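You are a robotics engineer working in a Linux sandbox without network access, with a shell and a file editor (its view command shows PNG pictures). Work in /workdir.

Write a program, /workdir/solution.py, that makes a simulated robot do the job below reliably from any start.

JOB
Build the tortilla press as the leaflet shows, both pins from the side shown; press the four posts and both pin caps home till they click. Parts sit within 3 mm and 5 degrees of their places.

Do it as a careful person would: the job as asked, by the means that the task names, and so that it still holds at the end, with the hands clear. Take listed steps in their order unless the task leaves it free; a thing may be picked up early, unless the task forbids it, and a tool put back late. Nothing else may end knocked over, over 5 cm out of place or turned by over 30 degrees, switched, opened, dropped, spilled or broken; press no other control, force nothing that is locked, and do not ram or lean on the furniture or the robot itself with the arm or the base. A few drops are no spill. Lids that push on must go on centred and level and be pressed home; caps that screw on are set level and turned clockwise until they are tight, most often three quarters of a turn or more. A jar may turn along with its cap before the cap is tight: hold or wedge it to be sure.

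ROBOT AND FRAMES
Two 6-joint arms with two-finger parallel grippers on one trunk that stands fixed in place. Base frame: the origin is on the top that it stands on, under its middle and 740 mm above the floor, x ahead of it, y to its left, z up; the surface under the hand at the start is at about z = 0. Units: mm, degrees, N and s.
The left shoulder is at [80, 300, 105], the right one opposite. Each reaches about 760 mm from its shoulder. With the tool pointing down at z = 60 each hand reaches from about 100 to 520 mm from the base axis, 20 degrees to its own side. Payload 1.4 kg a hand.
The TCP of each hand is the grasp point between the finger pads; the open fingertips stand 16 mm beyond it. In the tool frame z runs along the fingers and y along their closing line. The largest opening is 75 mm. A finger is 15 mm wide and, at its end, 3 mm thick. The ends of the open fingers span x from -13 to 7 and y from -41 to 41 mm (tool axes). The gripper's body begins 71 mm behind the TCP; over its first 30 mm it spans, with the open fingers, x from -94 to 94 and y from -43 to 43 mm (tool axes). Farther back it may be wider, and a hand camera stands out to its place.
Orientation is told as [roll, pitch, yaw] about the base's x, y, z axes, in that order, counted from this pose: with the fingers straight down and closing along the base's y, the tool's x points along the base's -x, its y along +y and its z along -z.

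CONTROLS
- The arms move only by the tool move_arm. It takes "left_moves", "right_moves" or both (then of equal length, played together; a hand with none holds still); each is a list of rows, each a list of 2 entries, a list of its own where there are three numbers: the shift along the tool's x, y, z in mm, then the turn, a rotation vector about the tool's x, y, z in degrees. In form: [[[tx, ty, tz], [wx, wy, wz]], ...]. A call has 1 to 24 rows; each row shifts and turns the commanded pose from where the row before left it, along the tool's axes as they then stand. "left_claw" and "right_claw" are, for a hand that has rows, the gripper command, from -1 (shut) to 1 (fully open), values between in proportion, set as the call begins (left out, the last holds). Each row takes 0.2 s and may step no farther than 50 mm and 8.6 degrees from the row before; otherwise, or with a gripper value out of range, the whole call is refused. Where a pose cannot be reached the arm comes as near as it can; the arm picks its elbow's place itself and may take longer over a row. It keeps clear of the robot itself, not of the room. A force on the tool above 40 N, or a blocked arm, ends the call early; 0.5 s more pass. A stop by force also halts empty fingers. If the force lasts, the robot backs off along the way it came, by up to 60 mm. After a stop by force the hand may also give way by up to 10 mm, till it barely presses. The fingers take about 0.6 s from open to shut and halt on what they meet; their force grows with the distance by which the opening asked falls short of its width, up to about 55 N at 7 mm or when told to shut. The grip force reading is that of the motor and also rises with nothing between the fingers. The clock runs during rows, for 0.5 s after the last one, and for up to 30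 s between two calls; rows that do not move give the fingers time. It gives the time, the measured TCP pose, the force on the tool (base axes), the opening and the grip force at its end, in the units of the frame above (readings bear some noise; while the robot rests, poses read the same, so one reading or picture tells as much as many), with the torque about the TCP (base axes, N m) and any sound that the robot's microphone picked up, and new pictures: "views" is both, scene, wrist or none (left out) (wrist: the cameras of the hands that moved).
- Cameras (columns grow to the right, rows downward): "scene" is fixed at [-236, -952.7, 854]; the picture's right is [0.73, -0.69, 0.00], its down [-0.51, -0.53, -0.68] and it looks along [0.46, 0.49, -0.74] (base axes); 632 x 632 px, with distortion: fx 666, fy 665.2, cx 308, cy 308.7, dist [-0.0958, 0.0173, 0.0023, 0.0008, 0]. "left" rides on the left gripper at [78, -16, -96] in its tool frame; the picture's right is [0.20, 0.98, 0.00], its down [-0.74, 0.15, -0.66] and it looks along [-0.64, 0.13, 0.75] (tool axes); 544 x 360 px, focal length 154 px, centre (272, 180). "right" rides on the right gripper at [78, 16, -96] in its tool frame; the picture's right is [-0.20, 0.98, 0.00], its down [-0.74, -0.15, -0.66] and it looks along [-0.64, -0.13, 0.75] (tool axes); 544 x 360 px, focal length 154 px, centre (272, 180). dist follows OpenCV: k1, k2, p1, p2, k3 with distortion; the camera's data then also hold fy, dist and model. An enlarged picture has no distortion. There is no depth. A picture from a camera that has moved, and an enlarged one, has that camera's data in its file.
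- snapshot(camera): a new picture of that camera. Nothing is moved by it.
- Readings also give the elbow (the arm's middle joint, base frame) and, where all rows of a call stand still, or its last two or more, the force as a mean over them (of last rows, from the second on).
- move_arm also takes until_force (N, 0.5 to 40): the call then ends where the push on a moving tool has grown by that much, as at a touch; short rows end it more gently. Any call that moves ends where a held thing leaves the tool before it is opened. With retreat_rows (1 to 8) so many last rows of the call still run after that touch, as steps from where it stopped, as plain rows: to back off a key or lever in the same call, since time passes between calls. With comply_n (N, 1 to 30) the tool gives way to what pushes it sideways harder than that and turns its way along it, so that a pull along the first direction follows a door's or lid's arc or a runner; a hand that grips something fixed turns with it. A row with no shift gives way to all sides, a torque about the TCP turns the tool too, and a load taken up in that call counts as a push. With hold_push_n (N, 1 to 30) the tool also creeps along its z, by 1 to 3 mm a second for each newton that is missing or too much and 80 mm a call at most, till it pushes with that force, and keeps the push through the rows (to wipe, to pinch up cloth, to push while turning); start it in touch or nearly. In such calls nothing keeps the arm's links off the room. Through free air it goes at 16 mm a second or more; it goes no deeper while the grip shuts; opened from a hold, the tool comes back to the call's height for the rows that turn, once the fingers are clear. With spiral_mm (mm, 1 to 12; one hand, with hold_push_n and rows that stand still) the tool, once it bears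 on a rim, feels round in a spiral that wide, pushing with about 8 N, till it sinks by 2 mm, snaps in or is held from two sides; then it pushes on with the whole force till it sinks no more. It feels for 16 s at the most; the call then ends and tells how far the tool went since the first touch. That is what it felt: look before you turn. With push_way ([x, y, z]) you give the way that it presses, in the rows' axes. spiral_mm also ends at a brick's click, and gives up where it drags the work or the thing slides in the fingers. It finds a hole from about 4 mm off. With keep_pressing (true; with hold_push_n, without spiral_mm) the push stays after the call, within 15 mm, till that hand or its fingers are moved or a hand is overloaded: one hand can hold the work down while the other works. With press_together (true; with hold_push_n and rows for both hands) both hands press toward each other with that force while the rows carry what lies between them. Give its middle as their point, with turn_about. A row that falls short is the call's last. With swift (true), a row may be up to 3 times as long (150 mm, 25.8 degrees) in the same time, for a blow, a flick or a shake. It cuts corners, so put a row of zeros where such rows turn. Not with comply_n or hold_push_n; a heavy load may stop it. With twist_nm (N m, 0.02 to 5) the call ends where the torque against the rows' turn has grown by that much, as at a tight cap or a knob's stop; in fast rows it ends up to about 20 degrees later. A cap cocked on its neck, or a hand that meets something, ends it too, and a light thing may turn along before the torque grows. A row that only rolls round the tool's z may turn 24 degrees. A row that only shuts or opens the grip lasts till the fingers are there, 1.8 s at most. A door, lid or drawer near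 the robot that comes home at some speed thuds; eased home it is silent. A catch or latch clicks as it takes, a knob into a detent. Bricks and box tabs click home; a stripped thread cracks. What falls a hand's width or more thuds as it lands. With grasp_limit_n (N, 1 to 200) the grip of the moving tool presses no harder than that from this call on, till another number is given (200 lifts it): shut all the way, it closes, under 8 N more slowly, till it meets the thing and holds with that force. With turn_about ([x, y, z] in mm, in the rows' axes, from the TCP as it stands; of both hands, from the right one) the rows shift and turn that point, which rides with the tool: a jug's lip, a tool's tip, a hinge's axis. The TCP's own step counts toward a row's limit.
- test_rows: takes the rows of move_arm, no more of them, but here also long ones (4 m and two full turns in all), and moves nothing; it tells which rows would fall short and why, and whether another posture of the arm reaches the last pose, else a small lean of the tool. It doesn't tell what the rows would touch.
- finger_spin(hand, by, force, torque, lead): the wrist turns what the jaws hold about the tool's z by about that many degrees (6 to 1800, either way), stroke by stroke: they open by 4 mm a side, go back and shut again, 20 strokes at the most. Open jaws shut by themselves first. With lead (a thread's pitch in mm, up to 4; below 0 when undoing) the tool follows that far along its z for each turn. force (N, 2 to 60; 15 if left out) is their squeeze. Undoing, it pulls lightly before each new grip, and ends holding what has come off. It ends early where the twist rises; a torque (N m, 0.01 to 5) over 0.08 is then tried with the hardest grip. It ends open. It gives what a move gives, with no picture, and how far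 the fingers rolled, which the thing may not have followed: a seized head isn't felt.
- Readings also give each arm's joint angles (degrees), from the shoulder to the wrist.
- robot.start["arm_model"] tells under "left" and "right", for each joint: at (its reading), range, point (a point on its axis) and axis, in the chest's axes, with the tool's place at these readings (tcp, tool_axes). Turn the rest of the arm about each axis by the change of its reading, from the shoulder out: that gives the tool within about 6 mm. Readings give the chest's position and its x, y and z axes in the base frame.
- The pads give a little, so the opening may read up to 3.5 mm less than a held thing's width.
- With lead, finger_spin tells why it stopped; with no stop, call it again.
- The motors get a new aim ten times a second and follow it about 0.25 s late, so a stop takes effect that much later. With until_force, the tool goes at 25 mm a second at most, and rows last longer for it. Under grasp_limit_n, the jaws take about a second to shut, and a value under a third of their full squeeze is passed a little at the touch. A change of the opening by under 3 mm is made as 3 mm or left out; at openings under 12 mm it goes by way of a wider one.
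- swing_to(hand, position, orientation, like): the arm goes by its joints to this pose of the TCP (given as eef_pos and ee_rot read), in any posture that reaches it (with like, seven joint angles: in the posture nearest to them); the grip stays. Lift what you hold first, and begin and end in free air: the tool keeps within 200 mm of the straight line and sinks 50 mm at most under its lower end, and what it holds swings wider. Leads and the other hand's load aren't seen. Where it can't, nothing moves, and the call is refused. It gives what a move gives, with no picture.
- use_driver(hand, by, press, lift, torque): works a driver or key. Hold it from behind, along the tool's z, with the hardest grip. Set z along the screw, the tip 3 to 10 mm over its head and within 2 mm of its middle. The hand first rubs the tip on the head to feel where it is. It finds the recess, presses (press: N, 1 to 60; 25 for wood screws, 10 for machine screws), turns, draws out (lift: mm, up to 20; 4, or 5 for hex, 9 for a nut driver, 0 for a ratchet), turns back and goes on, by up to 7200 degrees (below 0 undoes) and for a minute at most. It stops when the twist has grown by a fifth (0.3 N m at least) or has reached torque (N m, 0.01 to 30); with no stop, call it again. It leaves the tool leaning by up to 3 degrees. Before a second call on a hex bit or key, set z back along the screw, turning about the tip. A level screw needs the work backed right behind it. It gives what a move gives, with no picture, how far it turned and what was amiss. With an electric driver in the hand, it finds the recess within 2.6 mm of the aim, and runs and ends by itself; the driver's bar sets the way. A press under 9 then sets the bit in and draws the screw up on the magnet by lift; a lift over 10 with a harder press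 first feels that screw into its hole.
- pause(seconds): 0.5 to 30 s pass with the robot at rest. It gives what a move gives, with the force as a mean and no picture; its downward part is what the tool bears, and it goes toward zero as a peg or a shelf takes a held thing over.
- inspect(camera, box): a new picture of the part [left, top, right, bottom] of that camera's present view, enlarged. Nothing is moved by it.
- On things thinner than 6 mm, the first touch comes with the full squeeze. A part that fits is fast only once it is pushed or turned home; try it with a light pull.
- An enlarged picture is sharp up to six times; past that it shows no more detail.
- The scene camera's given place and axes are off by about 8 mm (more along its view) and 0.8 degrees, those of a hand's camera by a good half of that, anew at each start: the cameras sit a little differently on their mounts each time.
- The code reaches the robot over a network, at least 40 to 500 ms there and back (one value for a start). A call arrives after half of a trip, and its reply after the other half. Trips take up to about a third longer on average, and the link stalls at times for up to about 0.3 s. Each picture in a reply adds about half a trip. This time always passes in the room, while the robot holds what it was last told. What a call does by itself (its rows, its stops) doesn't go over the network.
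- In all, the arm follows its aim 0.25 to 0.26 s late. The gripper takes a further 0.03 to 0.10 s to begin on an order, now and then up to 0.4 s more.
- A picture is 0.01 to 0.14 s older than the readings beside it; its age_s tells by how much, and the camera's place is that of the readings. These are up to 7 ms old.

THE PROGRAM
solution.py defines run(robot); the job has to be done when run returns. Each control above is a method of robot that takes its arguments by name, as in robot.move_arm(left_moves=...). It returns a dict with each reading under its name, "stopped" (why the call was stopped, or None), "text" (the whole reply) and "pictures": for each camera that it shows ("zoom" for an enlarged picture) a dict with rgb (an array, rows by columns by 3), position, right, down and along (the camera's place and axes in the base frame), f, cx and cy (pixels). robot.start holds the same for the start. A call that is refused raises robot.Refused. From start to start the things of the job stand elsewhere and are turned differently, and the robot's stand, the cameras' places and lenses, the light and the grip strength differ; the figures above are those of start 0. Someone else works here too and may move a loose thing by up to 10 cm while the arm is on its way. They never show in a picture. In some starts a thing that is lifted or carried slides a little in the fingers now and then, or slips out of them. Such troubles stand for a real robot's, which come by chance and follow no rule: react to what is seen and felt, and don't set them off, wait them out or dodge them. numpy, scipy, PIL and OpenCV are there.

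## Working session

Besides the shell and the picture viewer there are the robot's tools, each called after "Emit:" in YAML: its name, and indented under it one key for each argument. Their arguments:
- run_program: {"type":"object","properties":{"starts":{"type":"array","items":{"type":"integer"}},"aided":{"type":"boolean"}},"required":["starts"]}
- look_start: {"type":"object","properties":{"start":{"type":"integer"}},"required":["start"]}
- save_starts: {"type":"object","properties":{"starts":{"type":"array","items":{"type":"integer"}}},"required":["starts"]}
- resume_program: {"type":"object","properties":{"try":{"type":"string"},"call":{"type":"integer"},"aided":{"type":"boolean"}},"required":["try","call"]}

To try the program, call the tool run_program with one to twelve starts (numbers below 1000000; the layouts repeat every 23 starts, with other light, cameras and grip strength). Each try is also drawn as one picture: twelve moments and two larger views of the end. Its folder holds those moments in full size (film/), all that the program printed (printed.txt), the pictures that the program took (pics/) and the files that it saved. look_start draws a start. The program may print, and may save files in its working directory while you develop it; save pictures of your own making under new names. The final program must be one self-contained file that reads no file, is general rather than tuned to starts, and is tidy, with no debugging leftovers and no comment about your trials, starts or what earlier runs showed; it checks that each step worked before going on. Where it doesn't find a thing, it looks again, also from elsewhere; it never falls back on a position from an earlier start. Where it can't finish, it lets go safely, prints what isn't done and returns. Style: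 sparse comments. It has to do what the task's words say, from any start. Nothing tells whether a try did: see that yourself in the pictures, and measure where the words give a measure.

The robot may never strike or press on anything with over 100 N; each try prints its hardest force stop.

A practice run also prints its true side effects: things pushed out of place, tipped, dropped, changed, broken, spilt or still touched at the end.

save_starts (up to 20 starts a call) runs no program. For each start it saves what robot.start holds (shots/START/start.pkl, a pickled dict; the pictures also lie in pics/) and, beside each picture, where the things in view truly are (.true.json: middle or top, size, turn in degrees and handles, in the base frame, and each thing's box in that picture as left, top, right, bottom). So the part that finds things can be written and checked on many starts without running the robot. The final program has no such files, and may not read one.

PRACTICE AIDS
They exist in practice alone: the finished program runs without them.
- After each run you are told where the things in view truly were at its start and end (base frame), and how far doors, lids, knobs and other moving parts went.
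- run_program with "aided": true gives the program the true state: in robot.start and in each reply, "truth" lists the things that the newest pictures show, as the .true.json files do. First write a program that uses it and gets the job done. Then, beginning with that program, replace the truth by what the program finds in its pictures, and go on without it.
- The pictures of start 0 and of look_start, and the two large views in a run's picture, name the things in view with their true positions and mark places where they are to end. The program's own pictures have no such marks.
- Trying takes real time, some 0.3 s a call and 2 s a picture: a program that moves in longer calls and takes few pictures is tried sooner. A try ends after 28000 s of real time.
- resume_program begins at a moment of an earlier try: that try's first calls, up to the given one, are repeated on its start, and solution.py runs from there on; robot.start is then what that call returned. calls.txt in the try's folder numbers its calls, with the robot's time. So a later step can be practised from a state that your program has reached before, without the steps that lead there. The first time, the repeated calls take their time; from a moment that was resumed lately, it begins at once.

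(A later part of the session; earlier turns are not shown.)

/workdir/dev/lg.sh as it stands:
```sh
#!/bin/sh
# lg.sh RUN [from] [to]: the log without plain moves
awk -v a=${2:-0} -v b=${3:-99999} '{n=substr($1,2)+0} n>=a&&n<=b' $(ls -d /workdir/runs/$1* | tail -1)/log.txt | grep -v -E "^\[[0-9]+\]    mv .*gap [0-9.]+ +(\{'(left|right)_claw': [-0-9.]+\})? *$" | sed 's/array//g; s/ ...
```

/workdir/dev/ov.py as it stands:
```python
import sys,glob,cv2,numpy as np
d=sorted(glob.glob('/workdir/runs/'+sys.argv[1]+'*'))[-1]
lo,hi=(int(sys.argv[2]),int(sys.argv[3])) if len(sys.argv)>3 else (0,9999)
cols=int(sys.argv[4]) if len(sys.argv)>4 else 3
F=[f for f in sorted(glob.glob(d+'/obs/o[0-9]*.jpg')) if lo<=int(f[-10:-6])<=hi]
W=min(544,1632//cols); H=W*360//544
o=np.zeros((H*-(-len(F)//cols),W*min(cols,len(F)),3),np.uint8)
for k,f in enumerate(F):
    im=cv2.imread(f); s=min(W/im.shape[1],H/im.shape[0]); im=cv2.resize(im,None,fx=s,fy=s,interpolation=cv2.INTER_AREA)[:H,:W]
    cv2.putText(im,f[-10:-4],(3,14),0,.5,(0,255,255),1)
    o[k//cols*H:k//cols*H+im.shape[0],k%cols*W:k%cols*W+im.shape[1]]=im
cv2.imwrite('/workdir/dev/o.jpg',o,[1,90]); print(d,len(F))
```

View /workdir/runs/026_start23/film.png

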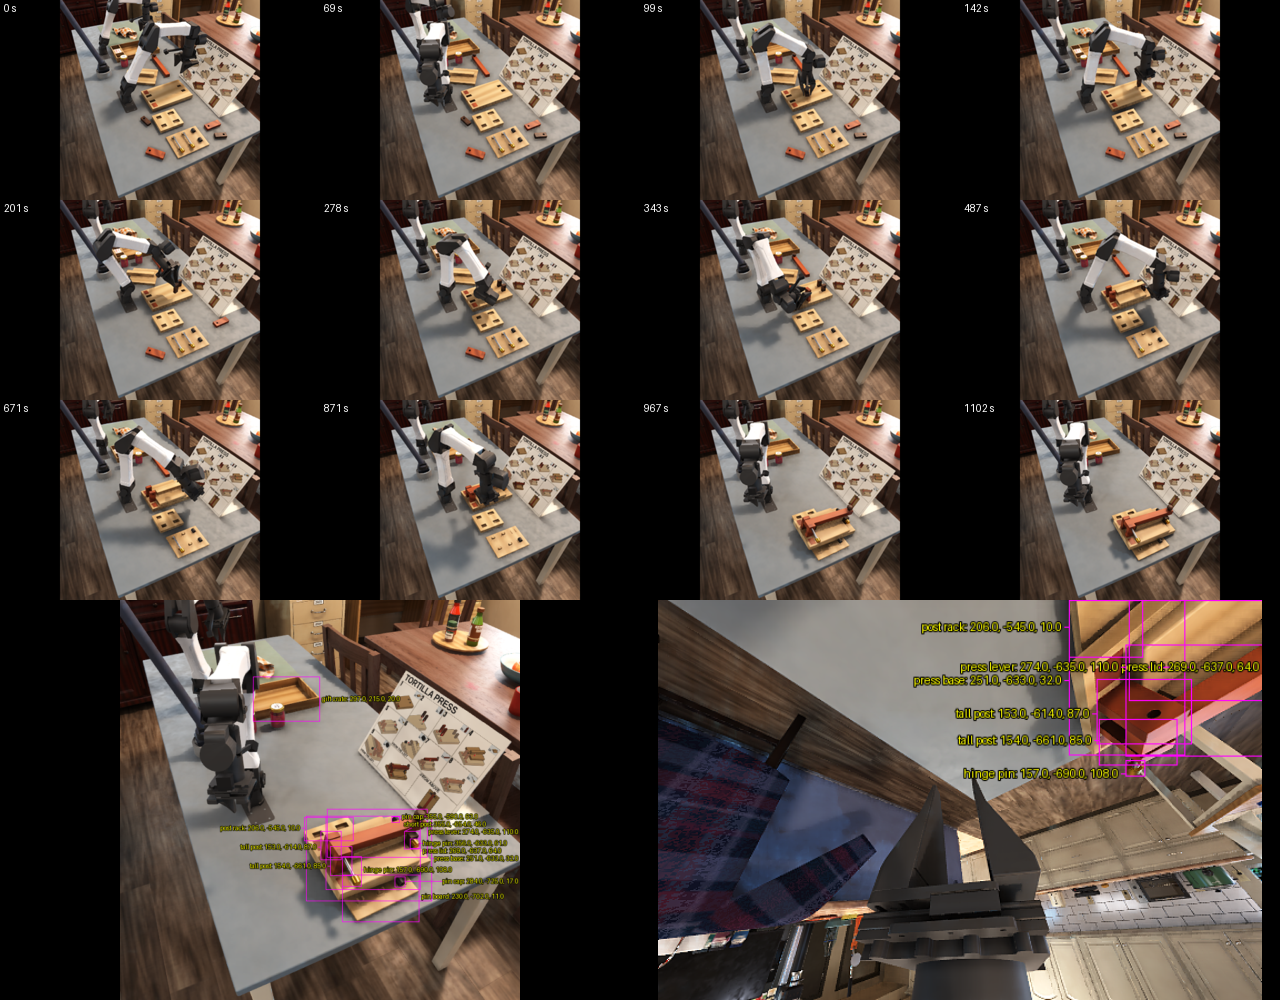

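```bash
cd /workdir; awk '{n=substr($1,2)+0} n>=541&&n<=584' runs/026_start23/log.txt | sed 's/array//g; s/  */ /g' | cut -c1-170; python3 dev/ov.py 026_start23 550 576 4
```

```text
[541] obs rw ['0.92 base'] base: [-0.7 -0.4 0.3 0.1 -0. -0. ] lever: [-0.8 -0.2 0.4 -1.2 0.4 -0. ]
[541] lay lever [0.6 0.2 0.4] [-0.6 -0.8]
[541] checkpoint fit_pin
[541] plan pin 14.1 0.0s | r w18/29 tilt -16>-5 to [ 191. -425. 92.]
[542] mv r 18 t 861.9 [148.8, -755.5, 79.4] F [-0.9, 9.2, -1.6] gap 28.8 {'right_claw': -0.23} 
[543] obs r ['0.79 pin'] board: [ 1.3 -1. 0.5 -0.3 0.2 0.2] pin: [ 1. -3.1 0.7 -0.4 0.2 0.1]
[544] mv r 4 t 864.0 [156.2, -755.5, 52.8] F [-1.8, 8.3, -1.3] gap 28.8 
[545] mv r 4 t 865.5 [160.9, -757.1, 35.0] F [-1.6, 4.4, -0.1] gap 28.8 
[546] mv r 2 t 866.9 [160.7, -757.2, 33.4] F [1.3, -6.3, 1.8] gap 16.7 {'right_claw': -1.0} 
[547] mv r 5 t 868.6 [150.2, -757.6, 66.9] F [0.6, 2.5, -3.1] gap 16.7 
[548] mv r 10 t 871.5 [178.9, -522.7, 127.8] F [0.9, -3.8, 1.9] gap 16.7 
[550] obs rw ['0.71 pin', '0.71 pin', '0.74 pin'] base: [ 1.3 -0.5 0.4 -0.3 -0. -0.2] pin: [-0. 0.1 1.4 -1.1 0. -0.3]
[550] pin [ 1. -92.8 35.5] [ 0.8 -92.8 35.2] [ 0.9 -3.8 1.9] [ 292.36 -362.67]
[551] mv r 4 t 874.9 [177.6, -521.1, 92.6] F [0.5, -1.8, 0.8] gap 16.7 
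[552] mv r 6 t 876.8 [178.1, -511.2, 92.3] F [1.0, -2.7, 0.6] gap 16.7 
[554] obs rw ['0.74 pin', '0.73 pin', '0.73 pin'] base: [-0.9 0.3 -1.4 -0.2 0.3 0.2] pin: [-0.2 -1.4 -1.2 0.5 0. -0. ]
[554] pin [ 0.2 -82.6 -0.4] [ 0.1 -82.6 0.7] [ 1. -2.7 0.6] [ 292.57 -362.18]
[555] mv r 5 t 880.3 [177.7, -499.0, 92.8] F [1.9, -2.7, 1.1] gap 16.7 
[557] obs rw ['0.73 pin', '0.77 pin'] base: [-0.1 0.5 -0. -0. 0. 0.4] pin: [-0.1 0.5 0.5 -0.5 0. 0. ]
[557] pin [ -1.1 -70.1 0.1] [ -0.3 -70.1 -1.4] [ 1.9 -2.7 1.1] [ 292.58 -361.47]
[558] mv r 6 t 883.8 [178.6, -482.4, 92.6] F [1.3, -2.3, 0.4] gap 16.7 
[560] obs rw ['0.75 pin', '0.74 pin', '0.82 pin'] base: [ 0. 0.4 -0.1 0. 0. -0. ] pin: [ 0.2 0.1 0.1 0.5 -0. 0.3]
[560] pin [ 0.2 -53.9 0.4] [ 0.1 -53.9 0.3] [ 1.3 -2.3 0.4] [ 292.71 -361.13]
[561] mv r 5 t 887.3 [178.4, -466.6, 92.4] F [-0.3, -1.9, 0.6] gap 16.7 
[563] obs rw ['0.67 pin', '0.69 pin', '0.79 pin'] base: [ 0.4 -0.5 0.2 -0. 0.1 -0.1] pin: [-0.7 -8.8 -8.9 1.1 -0. 1.4]
[563] pin [ -0.9 -46.9 -9.1] [ -2.8 -46.9 -7.7] [-0.3 -1.9 0.6] [ 293.23 -361.54]
[564] mv r 4 t 890.6 [178.7, -467.6, 99.0] F [-1.1, 1.4, -10.3] gap 16.7 
[565] mv r 18 t 895.0 [177.6, -460.8, 99.5] F [1.1, -2.6, -7.3] gap 16.7 
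[567] obs rw ['0.73 pin', '0.76 pin', '0.78 pin'] base: [-1.2 2.8 1.2 -0.4 0. -0.9] pin: [-0.3 0.3 0.3 -0.6 0.4 0.3]
[567] pin [ -0.3 -46.4 -3.6] [ -3.1 -46.5 -4.3] [ 1.1 -2.6 -7.3] [ 291.84 -357.81]
[568] mv r 4 t 898.3 [175.7, -462.6, 100.6] F [1.1, 2.0, -8.5] gap 16.7 
[569] mv r 18 t 902.6 [174.6, -454.8, 101.0] F [0.4, -2.8, -7.6] gap 16.7 
[571] obs rw ['0.82 pin'] base: [-1.4 2.7 0.9 -0.3 0. -1.5] pin: [ 0. 0.3 0.1 0.5 -0. 0.1]
[571] pin [ 0.2 -46.1 -3.2] [ -3.1 -46.2 -3.3] [ 0.4 -2.8 -7.6] [ 290.56 -354.1 ]
[572] mv r 4 t 905.3 [172.7, -456.4, 103.0] F [2.3, 0.9, -9.1] gap 16.7 
[573] mv r 18 t 909.7 [171.0, -449.1, 101.8] F [-1.8, -2.3, -6.9] gap 16.7 
[575] obs rw ['0.82 pin'] base: [-2. 2.5 -0.2 -0.2 0. -0.9] pin: [-0.4 -0.5 -0.6 0.5 0.4 -0.2]
[575] pin [ -0.7 -45.8 -2.9] [ -2.5 -45.8 -2.9] [-1.8 -2.3 -6.9] [ 289.17 -350.7 ]
[576] mv r 9 t 913.4 [166.1, -489.2, 102.3] F [1.2, 5.0, -10.5] gap 16.7 
[576] TROUBLE the pin does not go through ['attempt:2166', 'g:2364', 'fit_pin:2088']
[577] mv r 6 t 915.4 [168.3, -492.8, 157.6] F [-0.9, 5.3, -13.0] gap 16.7 
[578] mv r 11 t 918.4 [160.2, -733.9, 90.3] F [-0.5, 7.4, 10.4] gap 16.7 
[579] mv r 5 t 920.2 [171.2, -776.8, 53.6] F [6.8, -0.1, 16.7] gap 17.8 
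[580] mv r 10 t 923.0 [167.3, -772.9, 46.5] F [6.0, -3.8, 31.9] gap 17.8 
[581] mv r 2 t 924.4 [159.0, -756.4, 41.6] F [8.0, 0.7, 30.7] gap 28.3 {'right_claw': -0.23} 
[582] mv r 6 t 926.3 [123.8, -763.4, 64.5] F [2.4, -8.4, 1.8] gap 29.0 
[583] mv r 5 t 928.0 [116.2, -764.8, 110.2] F [-0.1, 7.5, -2.9] gap 28.8 
[584] mv r 10 t 930.9 [-40.1, -511.8, 193.7] F [-0.1, -2.1, 1.8] gap 28.8 
/workdir/runs/026_start23 16
```

View /workdir/dev/o.jpg

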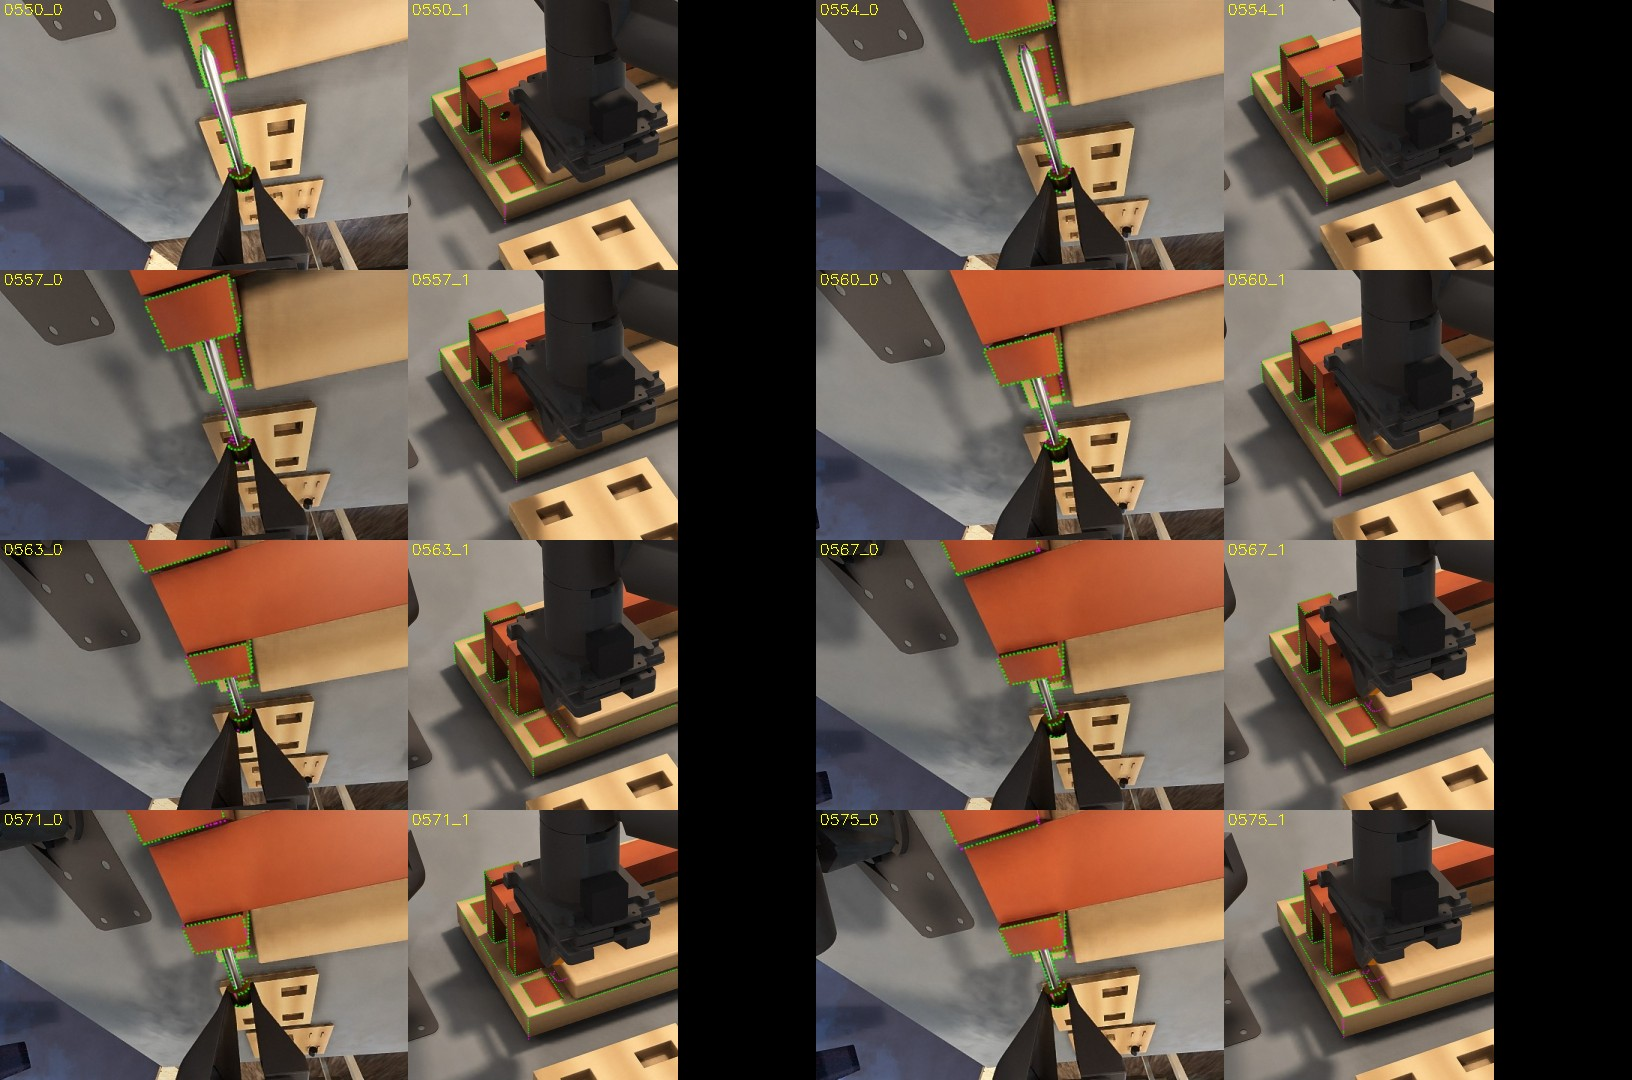

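```bash
cd /workdir; sh dev/lg.sh 026_start23 250 453 150 | grep -E "obs|pin|TROUB" | head -90; python3 - <<'E'
import cv2,glob,numpy as np
d='/workdir/runs/026_start23/obs/'
F=[f for n in (252,262,298,310,314,336,354,397) for f in sorted(glob.glob(d+'o%04d_0.jpg'%n))]
if len(F)<6:
    A=sorted(glob.glob(d+'o0[23]*_0.jpg')); F=[min(A,key=lambda f:abs(int(f[-10:-6])-n)) for n in (252,262,298,310,314,336,354,397,393)]
o=np.zeros((360*3,544*3,3),np.uint8)
for k,f in enumerate(F[:9]):
    im=cv2.imread(f); cv2.putText(im,f[-10:-4],(3,14),0,.5,(0,255,255),1); o[k//3*360:k//3*360+360,k%3*544:k%3*544+544]=im
cv2.imwrite('/workdir/dev/o.jpg',o)
E
```

```text
[250] obs rw ['0.85 lid'] base: [ 0.8 0.1 -0.2 0. -0.1 -0. ] lid: [ 0.8 0.3 -2.4 -0.3 -0.5 0.1]
[250] checkpoint fit_pin
[250] plan pin 14.4 0.0s | r w18/29 tilt -16>-7 to [ 392. -419. 68.]
[252] obs r ['0.72 pin', '0.83 pin'] board: [-0.2 -0.3 0.5 -0.6 0.1 -0.2] pin: [-0.4 -2.7 1.1 -0.3 0.2 0.9]
[259] obs rw ['0.89 pin'] base: [ 1. 1.5 -0.4 0. 0. 0.4] pin: [-0.1 0.9 2.1 -0.5 0.1 -0.8]
[259] pin [ -0.6 -93.5 39.6] [ 1. -93.5 39.6] [ 0.7 -0.7 1.6] [ 292.17 -364.41]
[263] obs rw ['0.74 pin', '0.86 pin'] base: [ 0.3 0.8 0.2 -0. 0. -0.2] pin: [ 0.4 -2.7 -2.4 -11.4 -0.3 2.4]
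[263] pin [ 0.5 -85.1 -4.3] [ -1.5 -86.7 -20.8] [ 1.5 -1.4 -0.9] [ 292.48 -363.57]
[266] obs rw ['0.85 pin'] base: [ 0. -0. 0. -0.2 0.2 0.2] pin: [ 0. -0.1 0.5 3.2 -0.1 -0.6]
[266] pin [ -0.9 -82.8 -0.1] [ -0.6 -82.9 4.3] [ 2.6 -3.6 -0.5] [ 292.7 -363.32]
[269] obs rw ['0.87 pin'] base: [ 0.7 -0.5 -0.2 -0.1 -0. -0.1] pin: [-0. 0.4 0. -3.2 0.1 0.6]
[269] pin [ 0.7 -78.4 0.3] [ 0.4 -78.5 -3.1] [ 4.7 -3.7 0.4] [ 293.16 -363.39]
[272] obs rw ['0.86 pin'] base: [-0.2 0.8 0.1 -0. 0.1 0. ] pin: [ 0.1 -0.1 0.4 3.1 -0.1 -0.5]
[272] pin [ -0.7 -83.4 0.6] [ -0.4 -83.4 3.9] [ 4.1 -2.4 0.2] [ 293.2 -362.81]
[275] obs rw ['0.84 pin'] base: [-0.5 -0.4 -0.2 -0.1 0.1 0. ] pin: [ 0. 0. 0.1 0.3 -0. -0. ]
[275] pin [ 1.4 -78.7 0.9] [ 0.9 -78.8 2.4] [ 3.9 -3.3 0.2] [ 293.05 -362.95]
[278] obs rw ['0.81 pin'] base: [-0.1 -0. -0.2 -0.1 -0. 0.1] pin: [-0. -0.1 -0.2 0.2 0. 0. ]
[278] pin [ 0.1 -80.5 -0.5] [ 0.5 -80.5 -0.2] [ 4. -3.3 0.4] [ 292.98 -362.79]
[281] obs rw ['0.85 pin'] base: [-0.7 1.8 -0.2 -0. -0.1 -0.1] pin: [-0.1 0.3 0.4 1. 0. 0.5]
[281] pin [ 2.4 -78.3 -0.8] [ 1.4 -78.3 -2.6] [ 3.2 -6.2 1. ] [ 292.11 -360.91]
[285] obs rw ['0.83 pin'] base: [-0.5 0.2 -0. 0.1 0. 0.3] pin: [-0.3 0.7 0.9 0.4 0. 0.3]
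[285] pin [ 1.1 -77.7 -1.1] [ 1.6 -77.8 -6. ] [ 0.9 -4.6 -0.7] [ 291.69 -360.78]
[289] obs rw ['0.83 pin'] base: [ 0.1 -0.4 -0.2 -0. 0. 0.2] pin: [ 0.1 0.9 0.8 0.2 -0. 0.1]
[289] pin [ 0.9 -76.7 -0.1] [ 2. -76.8 -5. ] [-2.5 -1.7 -1.5] [ 291.76 -361.05]
[293] obs rw ['0.85 pin'] base: [ 0.9 -1.7 -0.4 -0.1 0.1 -0.2] pin: [-0.1 -1.4 -1.1 2.5 -0. 0.8]
[293] pin [ -0.1 -69. -0.8] [ -1. -69.1 0.6] [-1.5 0.6 -1.5] [ 292.66 -362.21]
[296] obs rw ['0.83 pin'] base: [ 0.1 0.5 -0.2 -0.1 0. 0. ] pin: [-0.2 0.1 0.5 -0.8 0.1 0.3]
[296] pin [ 0.8 -53.3 0.6] [ 0.3 -53.4 -0.7] [ 2.7 -3.8 2.1] [ 292.76 -361.25]
[299] obs rw ['0.50 pin', '0.78 pin'] base: [-0.3 -0.1 0.1 -0. -0.1 0.1] pin: [-0.4 -0.1 -0.1 0.9 0. 0.5]
[299] pin [ 1.3 -40.6 1. ] [ 1. -40.6 1. ] [ 4.4 -3.9 1.8] [ 292.31 -361.1 ]
[302] obs rw ['0.38 pin', '0.41 pin', '0.78 pin'] base: [-0.2 0.5 -0.3 0.1 0.1 -0.1] pin: [-0.6 -0.9 -0.6 5.8 -0.1 1.3]
[302] pin [ 3.1 -29.9 -0.3] [ 0.5 -30.2 5.4] [ 0.1 -4. 3.1] [ 292.4 -360.8]
[306] obs rw ['0.78 pin'] base: [-0.9 -0.1 -0.2 0. 0. 0.1] pin: [-0.2 0.3 0.8 2. -0.2 0.5]
[306] pin [ 3.5 -27.5 2.5] [ 3.4 -27.5 2.5] [ 2.6 -5.5 3.3] [ 291.93 -361.03]
[310] obs rw ['0.26 pin', '0.69 pin', '0.76 pin'] base: [ 0.2 -1.7 -0.1 -0.3 0.1 -0. ] pin: [ 0.9 -2. 0.5 30. -2.1 -6.2]
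[310] pin [ 4.2 -24.3 1.6] [ 6.7 -35.8 44. ] [-0.9 -0.1 0. ] [ 292.23 -361.75]
[313] obs rw ['0.15 pin', '0.44 pin', '0.22 pin'] base: [ 0. 0.1 0. 0.1 -0. 0. ] pin: [ 0. -0. -0. -0. -0. 0.]
[314] TROUBLE the pin is not seen where it was expected ['attempt:2166', 'g:2364', 'fit_pin:2084', 'look:2064', 'observe2:2250', 'observe:981']
[331] sight pin 0.89 0.98 1 [ 212. -695. 15.]
[331] examined (1817, 1801) 2s [('pin', 212, -695)]
[331] checkpoint fit_pin
[334] obs rw ['0.91 base'] base: [ 2.2 -2.4 0.2 0.4 -0.1 -0.2] lid: [ 2.5 -2.3 0.9 0.6 -0.2 -0.3]
[334] plan pin 15.3 0.0s | r w18/29 tilt -15>-16 to [ 397. -416. 68.]
[336] obs r ['0.50 pin', '0.50 pin', '0.50 pin'] board: [ 0. 0. -0. 0.2 -0.1 -0. ] pin: [-0. 0. -0. 0. 0. -0.]
[336] TROUBLE the pin is not seen where it was expected ['attempt:2166', 'g:2364', 'fit_pin:2055', 'fetch:1867', 'pick:1780', 'observe2:2250', 'observ
[347] sight pin 0.88 0.98 1 [ 212. -695. 15.]
[347] examined (1817, 1801) 2s [('pin', 212, -695)]
[347] checkpoint fit_pin
[350] obs rw ['0.91 base'] base: [ 0.9 0.6 0.1 0.1 -0.1 -0.2] lid: [ 0.7 0.4 0.4 0.2 -0.2 -0.2]
[350] plan pin 17.8 0.2s | r w18/29 tilt -15>-16 to [ 397. -416. 68.]
[352] obs r ['0.52 pin', '0.52 pin', '0.52 pin'] board: [-3.3 -2. 0.1 -0.5 0.4 -0. ] pin: [-4.5 -1.9 0.9 -0.7 0.5 -0.4]
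[354] obs r ['0.51 pin', '0.52 pin', '0.49 pin'] board: [ 0. 0. 0. 0.1 -0. -0. ] pin: [ 0. 0. -0.3 0.4 -0. 0. ]
[354] TROUBLE the pin is not seen where it was expected ['attempt:2166', 'g:2364', 'fit_pin:2055', 'fetch:1867', 'pick:1780', 'observe2:2250', 'observ
[365] sight pin 0.85 1.00 1 [ 212. -695. 15.]
[365] examined (1817, 1801) 2s [('pin', 212, -695)]
[365] checkpoint fit_pin
[368] obs rw ['0.91 base'] base: [ 1. 1.4 0. 0.1 -0.2 0. ] lid: [ 0.8 1.2 0.1 0.1 -0.2 -0. ]
[368] plan pin 20.2 0.6s | r w18/29 tilt -30>-30 to [ 396. -414. 67.]
[370] obs r ['0.67 pin', '0.68 pin', '0.69 pin'] board: [-2.2 -2.1 0.3 -0.3 0.3 -0.1] pin: [-4.5 -3.2 0.6 -0.1 0.3 0.1]
[372] obs r ['0.66 pin', '0.67 pin', '0.67 pin'] board: [-0.3 0.4 0.3 -0.1 0.1 -0.1] pin: [ 0.4 1.2 0.6 -0.2 0.2 -1. ]
[380] obs rw ['0.94 pin'] base: [-2. 0.7 -0.4 0.2 0.3 -0.1] pin: [-0.2 1. 1.1 -3.3 0.2 -0.8]
[380] pin [ 1.2 -90. 38.4] [ 2. -90.2 33.4] [ 2.2 -0.1 0.2] [ 293.76 -364.78]
[384] obs rw ['0.76 pin'] base: [-0.4 0.9 -0.2 -0.4 -0.1 0.2] pin: [ 0.3 -0.7 -0.4 0.4 -0.1 0.1]
[384] pin [ 0.9 -85.3 -1.5] [ 1.2 -85.3 -0.6] [ 0.7 -0.5 -1.6] [ 293.07 -363.66]
[387] obs rw ['0.80 pin'] base: [-0. 0.2 -0.5 -0.1 -0.1 -0.2] pin: [-0.1 0.1 0. -0.2 0.1 -0.3]
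[387] pin [ 0.4 -67. -0.4] [ -0.2 -67. -0.3] [ 1.1 -1.5 -0.9] [ 292.44 -363.12]
[390] obs rw ['0.88 pin'] base: [ 0.1 -0.3 -0. -0. 0. 0.1] pin: [-0.1 0.4 0. 1.8 -0.1 0.6]
[390] pin [ 0.3 -49.9 0. ] [ -1. -49.9 3. ] [ 3.8 -1.5 -0.1] [ 292.38 -363.19]
[393] obs rw ['0.76 pin', '0.76 pin', '0.75 pin'] base: [ 0. -0.1 0.1 0. 0.1 0. ] pin: [-0. -0.3 0.1 0.9 -0.1 0.5]
[393] pin [ 0.6 -35.7 0.3] [ -0.3 -35.8 2.1] [ 3.9 -2.4 1.6] [ 292.61 -363.26]
[396] obs rw ['0.18 pin', '0.27 pin', '0.35 pin'] base: [ 0. -0. -0. -0. -0. -0.] pin: [-0. 0. -0. 0. -0. 0.]
[397] TROUBLE the pin is not seen where it was expected ['attempt:2166', 'g:2364', 'fit_pin:2084', 'look:2064', 'observe2:2250', 'observe:981']
[414] sight pin 0.89 1.00 1 [ 213. -694. 15.]
[414] examined (1817, 1801) 2s [('pin', 213, -694)]
[414] checkpoint fit_pin
[417] obs rw ['0.90 base'] base: [ 1.7 -1.3 0.1 0.2 -0.1 -0.1] lid: [ 1.7 -1.2 0. 0.3 0. -0.1]
[417] plan pin 20.3 0.6s | r w18/29 tilt -10>-36 to [ 389. -417. 66.]
[419] obs r ['0.53 pin', '0.53 pin', '0.53 pin'] board: [-1.9 -2.4 -0. -0.4 0.2 0.1] pin: [-4.2 -1.9 0.6 -0.6 0.4 -0.6]
[421] obs r ['0.57 pin', '0.57 pin', '0.57 pin'] board: [-0.2 -0.4 0.3 -0.1 0.1 0. ] pin: [-0.1 -0.4 0.2 0.1 0.1 0.2]
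[428] obs rw ['0.84 pin'] base: [-0.7 2.7 -0.1 0.3 0.1 0.3] pin: [-0. 1.6 1.6 -2.3 0. -0.5]
[428] pin [ -3.2 -95.6 33. ] [ -0.3 -95.7 29.9] [ 1.9 -2.5 0.1] [ 293.68 -364.27]
[432] obs rw ['0.89 pin'] base: [-0.4 1.3 0.1 -0.1 0.1 -0.1] pin: [-0. 0.1 -0.1 -0. 0. -0. ]
[432] pin [ 0.4 -80.3 -0. ] [ 0.2 -80.3 0.3] [ 2.2 -2.7 -1. ] [ 293.45 -363.37]
[435] obs rw ['0.89 pin'] base: [-0.1 0.7 -0.4 -0.1 0. -0.1] pin: [-0.1 -1.5 -0.9 2.1 0. -0.1]
[435] pin [ 1.5 -74.7 0.2] [ -0.2 -74.8 1.9] [ 0.5 -5.4 0.8] [ 293.38 -362.42]
[439] obs rw ['0.89 pin'] base: [ 0.2 -0.7 -0.2 -0. -0.1 0. ] pin: [ 0. 0. 0.3 1.2 -0. 0.2]
[439] pin [ 0.7 -69. 1. ] [ -1.2 -69. 1.7] [ 1.6 -2.6 -0.5] [ 293.49 -362.91]
[442] obs rw ['0.86 pin'] base: [-0.4 0.1 -0.2 0. 0. 0.1] pin: [-0. 0.1 -0.1 -1. -0. 0.6]
[442] pin [ 0.8 -53.3 0.1] [ 1.2 -53.3 -2.4] [ 0.5 -2.9 0.9] [ 293.23 -362.82]
[445] obs rw ['0.85 pin'] base: [ 0.4 -1. -0.6 0. 0.1 -0.1] pin: [ 0. 0. -0.1 -0.2 -0. -0. ]
```

View /workdir/dev/o.jpg

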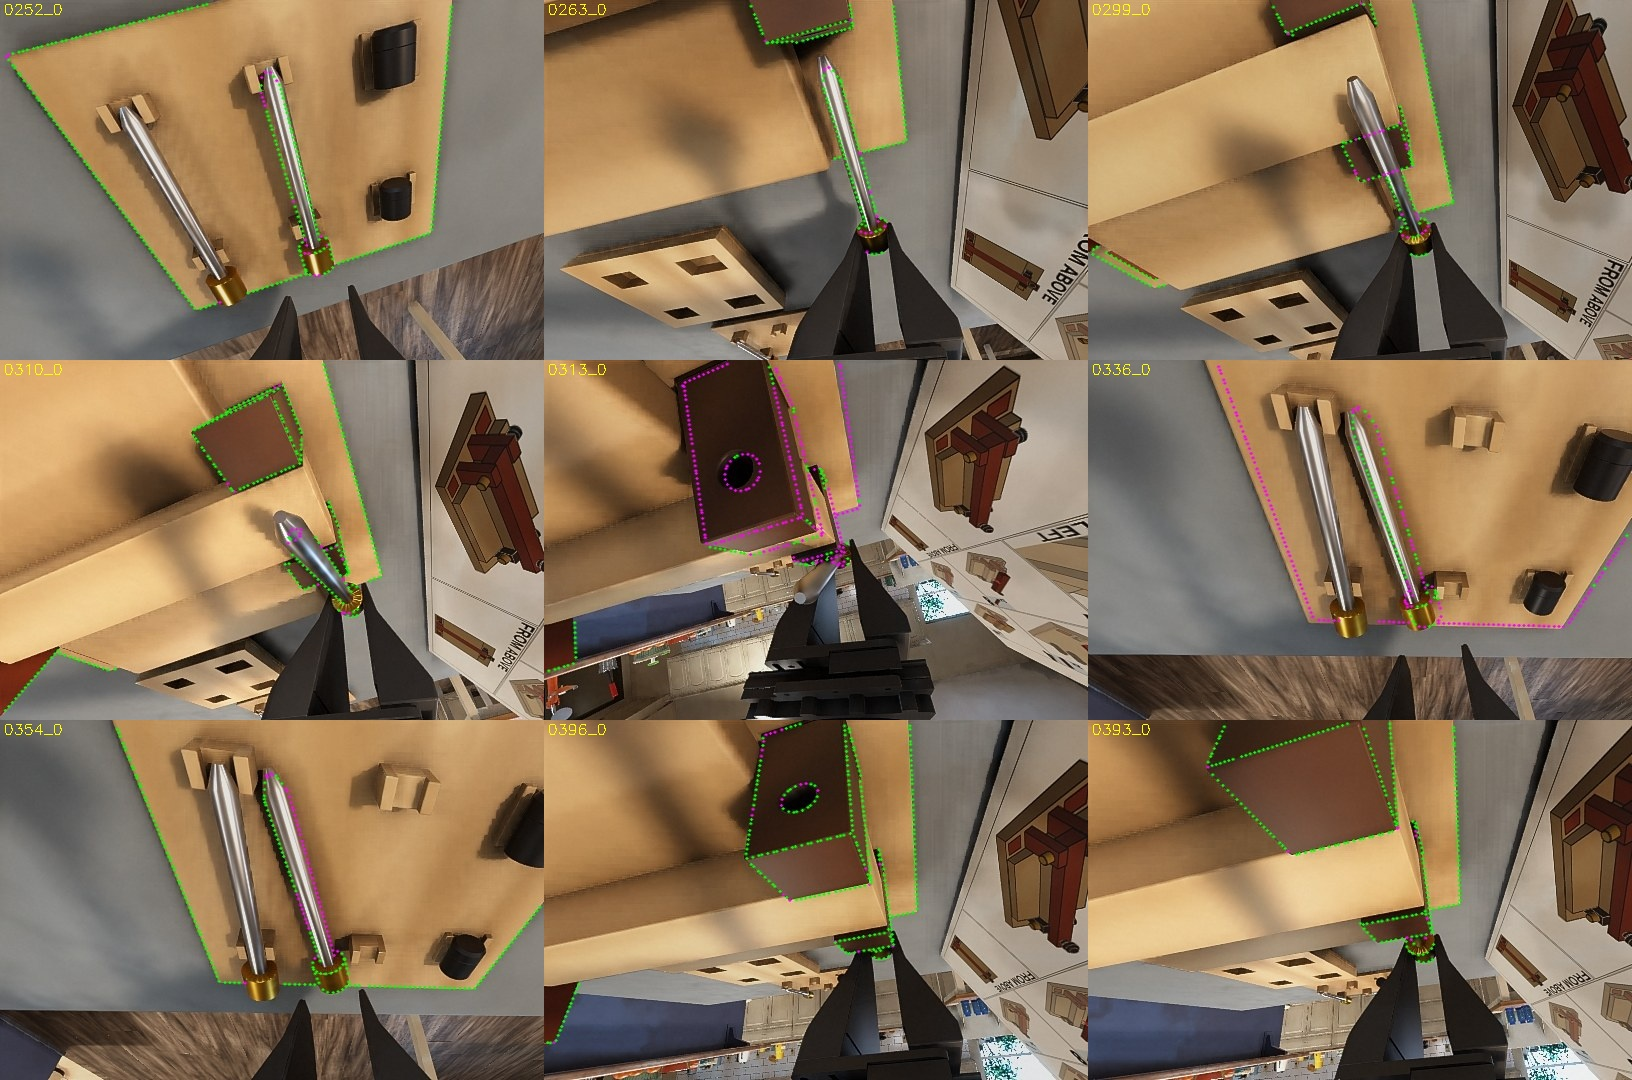

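```bash
cd /workdir; grep -E "TROUBLE|plan |END" runs/026_start24/log.txt | tail -12| cut -c1-200; N=$(grep "TROUBLE the pin has" runs/026_start24/log.txt | sed 's/\[\([0-9]*\)\].*/\1/'); sh dev/lg.sh 026_start24 $((N-3)) $((N+130)) 160 | grep -v -E "mv " | head -80
```

```text
[202] plan tall post 24.3 0.6s | r w32/45 tilt 0>-0 to [357. -77.  47.] | r w32/45 tilt 37>-52 to [325. -90. 105.] | r w32/45 tilt -7>-7 to [253. -52.  94.]
[218] plan tall post 17.4 0.1s | r w32/45 tilt 38>-52 to [325. -90. 105.] | r w32/45 tilt -7>-7 to [253. -52.  94.]
[231] plan tall post 8.2 0.0s | r w32/45 tilt -8>-7 to [253. -52.  94.]
[252] plan lid 15.3 0.0s | l w30/46 tilt 1>0 to [255. 165.  41.] | r w30/46 tilt -20>-20 to [349. -28.  67.]
[266] plan lid 8.2 0.0s | r w30/46 tilt -20>-20 to [349. -28.  67.]
[299] plan pin 9.7 0.2s | r w18/29 tilt 0>10 to [455. -88.  68.]
[301] TROUBLE the pin has moved ['attempt:2166', 'g:2364', 'fit_pin:2055', 'fetch:1867', 'pick:1783']
[329] plan pin 7.9 0.0s | r w18/29 tilt -15>-11 to [456. -89.  68.]
[361] TROUBLE the pin does not go through ['attempt:2166', 'g:2364', 'fit_pin:2088']
[395] plan pin 8.1 0.0s | r w18/29 tilt -15>-22 to [453. -88.  67.]
[509] TROUBLE the cap cannot be found ['attempt:2166', 'g:2364', 'fit_cap:2096', 'find:1714']
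[579] END 3187s cpu 194s MB 388
[299] obs rw ['0.86 lid'] base: [-0.2 -2. -0.7 -0.4 0. -0.4] lid: [-1.2 -2.5 -2.3 -0.6 0.3 -0.2]
[299] lay lid [0.4 0.4 1.3] [-0.4 -0.7]
[299] checkpoint fit_pin
[299] plan pin 9.7 0.2s | r w18/29 tilt 0>10 to [455. -88. 68.]
[301] obs r ['0.18 pin', '0.59 pin', '0.57 pin'] pin: [-14.1 21.1 0.7 -0.1 -0. 2.9]
[301] TROUBLE the pin has moved ['attempt:2166', 'g:2364', 'fit_pin:2055', 'fetch:1867', 'pick:1783']
[309] gone pin [ 269. -349. 9.]
[309] sight pin 0.77 1.00 1 [ 276. -360. 11.]
[309] examined (1220, 1681) 5s []
[310] survey ['rack', 'cap', 'cap'] [340. 260. 0.] left
[311] obs l ['0.86 crate'] crate: [ 1.2 -4.5 -0.6 -0.3 -1.1 0. ]
[313] sight cap 0.67 0.44 0 [755. 411. 9.]
[313] examined (474, 544) 1s []
[314] survey ['rack', 'cap', 'cap'] [755. 411. 9.] None
[316] survey ['rack', 'cap', 'cap'] [ 140. -420. 0.] left
[317] obs l ['0.82 base'] base: [-0.9 -0.5 1.7 -0.6 0.2 0.5]
[319] examined (578, 544) 2s []
[322] survey ['rack', 'cap', 'cap'] [420. -40. 0.] left
[323] obs l ['0.86 base'] base: [ 0.5 2.3 -2.7 0.6 0.3 -0.1]
[325] examined (556, 545) 1s []
[326] checkpoint fit_pin
[326] checkpoint review
[329] obs lw ['0.91 base'] base: [ 0.4 2. -0.8 0.3 0.1 0.2] lid: [-0.1 2.3 -0.2 0.7 0.2 0.1]
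[329] checkpoint lay
[329] lay lid [1. 0.1 0.9] [-1. -0.1]
[329] plan pin 7.9 0.0s | r w18/29 tilt -15>-11 to [456. -89. 68.]
[332] obs r ['0.82 pin'] pin: [-4.8 7. 2.5 0.6 0.4 7.6]
[334] obs r ['0.80 pin'] pin: [-0.3 -0.8 1.4 0.3 -0.1 -0. ]
[341] obs rw ['0.87 pin'] base: [-0.6 -0.1 -0.2 -0.1 0. -0. ] pin: [ 0.2 -0.3 0.3 1.5 -0.1 -0.3]
[341] pin [ -0.5 -93.9 37. ] [ -0.9 -94. 39.1] [-3.4 -2. -2.6] [357.61 -27.98]
[345] obs rw ['0.91 pin'] base: [-0.3 -0.7 -0.1 -0.2 -0. 0.1] pin: [ 0.1 0.7 -0.8 0. -0.1 -0.3]
[345] pin [ 0.6 -79.3 -1.2] [ 1. -79.3 -0.3] [-4.9 -3.8 -2.3] [357.51 -28.09]
[348] obs rw ['0.90 pin'] base: [-0.6 1.8 -0.3 0.1 -0. -0.3] pin: [ 0.1 -1.4 1.3 -1.5 -0. 0. ]
[348] pin [ 0.6 -73.8 2.3] [ 0.4 -73.9 -1.4] [-5.1 -4.9 -1.1] [356.99 -26.69]
[352] obs rw ['0.90 base'] base: [ 0.4 0.9 -0.3 0.1 -0.1 0.1] pin: [ 0. -0.4 0.3 -1.1 -0. -0.1]
[352] pin [ -2.7 -74.8 1.4] [ -1.7 -74.9 -2.7] [-4.3 -3.4 -2.4] [357.02 -26.14]
[356] obs rw ['0.89 base'] base: [-0.3 -0.5 0.4 -0.2 0. 0.3] pin: [-0.1 2.3 -1.9 2.7 0. -0.1]
[356] pin [ -3.1 -72.5 -2.7] [ -1.8 -72.5 -2.1] [-4.1 -4. -2.1] [356.9 -26.31]
[360] obs rw ['0.89 base'] base: [-0.1 -0.1 -0.3 0.1 0. -0.1] pin: [ 0. -1.8 1.6 -1.9 -0. 0. ]
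[360] pin [ -2.3 -74.5 1.6] [ -1.4 -74.7 -3.3] [-4.7 -3.4 -2.7] [356.87 -26.41]
[361] TROUBLE the pin does not go through ['attempt:2166', 'g:2364', 'fit_pin:2088']
[375] sight pin 0.72 1.00 1 [ 279. -363. 8.]
[375] examined (1220, 1681) 5s [('pin', 279, -363)]
[376] survey ['rack', 'cap', 'cap'] [340. 260. 0.] left
[377] obs l ['0.87 crate'] crate: [ 0.1 0.3 -1.1 -0.1 -0.1 -0.2]
[379] examined (470, 544) 1s []
[382] survey ['rack', 'cap', 'cap'] [ 140. -420. 0.] left
[383] obs l ['0.83 base'] base: [-0.3 -2.7 1.2 -0.6 0.1 0.4]
[385] examined (571, 544) 2s []
[388] survey ['rack', 'cap', 'cap'] [440. -20. 0.] left
[389] obs l ['0.91 base'] base: [-0.4 1.3 -3. 0.6 0.1 -0.3]
[391] examined (555, 544) 1s []
[392] checkpoint fit_pin
[392] checkpoint review
[395] obs lw ['0.91 base'] base: [0.2 0.5 0. 0. 0. 0. ] lid: [ 0.1 0.7 0.6 0.2 -0. -0. ]
[395] checkpoint lay
[395] lay lid [1.1 0. 0.4] [-1.1 0.1]
[395] plan pin 8.1 0.0s | r w18/29 tilt -15>-22 to [453. -88. 67.]
[398] obs r ['0.80 pin'] pin: [-7.2 10.3 5.8 -2.1 0.5 6.6]
[400] obs r ['0.71 pin', '0.71 pin', '0.71 pin'] pin: [ 0.1 -0.4 0.9 -0.3 -0. 0.4]
[407] obs rw ['0.82 pin'] base: [ 1.1 0.8 -1.4 -0.1 0.2 -0. ] pin: [ 0.2 -1.4 1.7 5.7 -0.1 -0.5]
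[407] pin [ -4. -95.5 38.2] [ -6.4 -95.9 46.1] [-4.3 -2.7 -1.9] [358.31 -26.68]
[411] obs rw ['0.91 pin'] base: [ 0.2 -0. 0.4 -0. -0.1 0.3] pin: [-0. 0.1 -0.2 -0.1 0. 0.1]
[411] pin [ -0.4 -80.4 -0.5] [ -0.5 -80.4 -0.2] [-3.6 -3.1 -1.9] [358.38 -26.69]
[414] obs rw ['0.90 base'] base: [-0.5 0.4 0.4 0. -0.1 -0.4] pin: [ 0.2 0.3 -0.6 -2.7 -0.1 0. ]
[414] pin [ 1.9 -70.6 -1.8] [ 3.1 -70.8 -6.9] [-3.6 -3.7 -1.5] [357.7 -26.49]
[417] obs rw ['0.88 pin'] base: [-0.4 0.4 0.5 0.1 -0.1 -0.2] pin: [ 0. 0.8 -0.5 -1.5 -0. 0.2]
[417] pin [ 1.9 -55.3 -2.5] [ 2.9 -55.4 -7.1] [ 3.8 -0.4 -2.8] [357.2 -26.3]
[420] obs rw ['0.90 base'] base: [-0.4 0.2 0.2 -0. 0. 0.1] pin: [ 0.1 1.2 -1.1 -2. -0.1 -0.1]
[420] pin [ 1.4 -42.4 -2.5] [ 3.8 -42.7 -8.4] [-2.4 -4.3 -3.1] [356.91 -26.09]
[424] obs rw ['0.80 pin'] base: [ 0.4 -0.9 0.2 -0. 0. -0.1] pin: [-0.2 0.4 -0.2 -2.5 0.1 0.5]
[424] pin [ 0.7 -39.6 -2. ] [ 2.8 -39.8 -7.9] [-2.1 -5.1 -2.9] [357.12 -26.75]
[427] obs rw ['0.85 pin'] base: [-0.6 1.2 0.1 0.1 0. 0.1] pin: [ 0.1 0.1 -0.2 -1.4 -0. -0. ]
[427] pin [ 0.9 -30.9 -2.5] [ 3.4 -31.2 -8.5] [-1.3 -5.6 -3.7] [356.81 -25.84]
[431] obs rw ['0.63 pin', '0.66 pin', '0.86 pin'] base: [-0.3 0. -0.4 -0. 0.1 -0.1] pin: [-0. -3. 2.6 -1.1 -0. -0.7]
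[431] pin [ -0.1 -29.5 0.7] [ 2.9 -29.7 -4.1] [-3. -5.4 -2.8] [356.76 -25.73]
```

```bash
cd /workdir; grep -E "sight|examined|survey" runs/026_start24/log.txt | head -40 | cut -c1-250; ls runs/026_start24/obs/*_s.jpg | head -3; python3 - <<'E'
import cv2,glob,numpy as np
d='/workdir/runs/026_start24/obs/'
f=sorted(glob.glob(d+'o*_s.jpg'))[0]
im=cv2.imread(f); print(im.shape)
cv2.imwrite('/workdir/dev/o.jpg',im)
E
```

```text
[14]   sight base 0.96 0.91 1 [359. -27.  10.]
[14]   sight lid 0.94 0.48 1 [250. 163.  18.]
[14]   sight board 0.80 1.00 1 [ 271. -205.    5.]
[14]   sight lever 0.97 0.56 0 [368. 294.  23.]
[14]   sight lever 0.97 0.56 0 [367. 294.  24.]
[14]   sight tall post 1.03 1.00 1 [ 423. -375.    8.]
[14]   sight tall post 0.95 0.56 0 [738. 299.  42.]
[14]   sight tall post 0.86 0.78 0 [766. 294.  15.]
[14]   sight tall post 0.64 0.56 0 [711. 303.  42.]
[14]   sight jar 0.89 1.00 1 [232. 393.  35.]
[14]   sight jar 0.76 1.00 1 [332. 394.  43.]
[14]   sight short post 1.04 1.00 1 [172. -68.   8.]
[14]   sight short post 1.04 1.00 1 [ 454. -227.    8.]
[14]   sight pin 0.73 1.00 1 [ 228. -389.    6.]
[14]   sight cap 0.66 0.70 0 [173. 470.   9.]
[14] examined (1217, 1667) 53s [('base', 360, -28), ('board', 261, -200), ('tall post', 423, -375), ('jar', 232, 393), ('jar', 332, 394), ('short post', 172, -68), ('short post', 454, -227), ('pin', 228, -389)]
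[15] survey ['lid', 'rack', 'crate', 'leaflet', 'lever', 'tall post', 'pin', 'cap', 'cap'] [360. -28.  13.] left
[18]   sight lid 0.97 0.49 0 [239. 161.  18.]
[18]   sight lid 0.97 0.50 0 [239. 161.  18.]
[18]   sight crate 0.73 0.35 1 [310. 157.  20.]
[18]   sight crate 0.72 0.36 1 [311. 157.  20.]
[18]   sight tall post 0.64 0.47 0 [696. 129.   8.]
[18]   sight pin 0.56 0.48 1 [579. -85.   7.]
[18]   sight cap 0.73 0.95 0 [627.  45.   9.]
[18]   sight cap 0.70 0.94 0 [626.  42.   9.]
[18]   sight cap 0.69 1.00 0 [627.  45.   9.]
[18] examined (521, 544) 6s []
[19]   sight leaflet 0.90 0.22 1 [599. -62. 133.]
[19]   sight leaflet 0.88 0.15 1 [ 745. -170.  132.]
[19]   sight leaflet 0.87 0.32 1 [731. -23. 133.]
[19] examined (360, 544) 1s []
[21] survey ['lid', 'rack', 'crate', 'leaflet', 'lever', 'tall post', 'pin', 'cap', 'cap'] [358. -28.  13.] right
[24]   sight leaflet 0.79 0.49 1 [245. 105. 130.]
[24]   sight lever 0.68 0.21 0 [659. -95.  24.]
[24]   sight cap 0.66 0.54 0 [ 224. -107.    9.]
[24] examined (536, 544) 5s []
[25]   sight leaflet 0.74 0.54 1 [ 606. -171.  132.]
[25] examined (360, 544) 1s [('leaflet', 606, -171)]
[27] survey ['lid', 'rack', 'crate', 'lever', 'tall post', 'pin', 'cap', 'cap'] [368. 294.  23.] left
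[29]   sight lid 0.97 0.19 0 [267. 171.  17.]
runs/026_start24/obs/o0014_s.jpg
runs/026_start24/obs/o0018_s.jpg
runs/026_start24/obs/o0019_s.jpg
(1217, 1667, 3)
```

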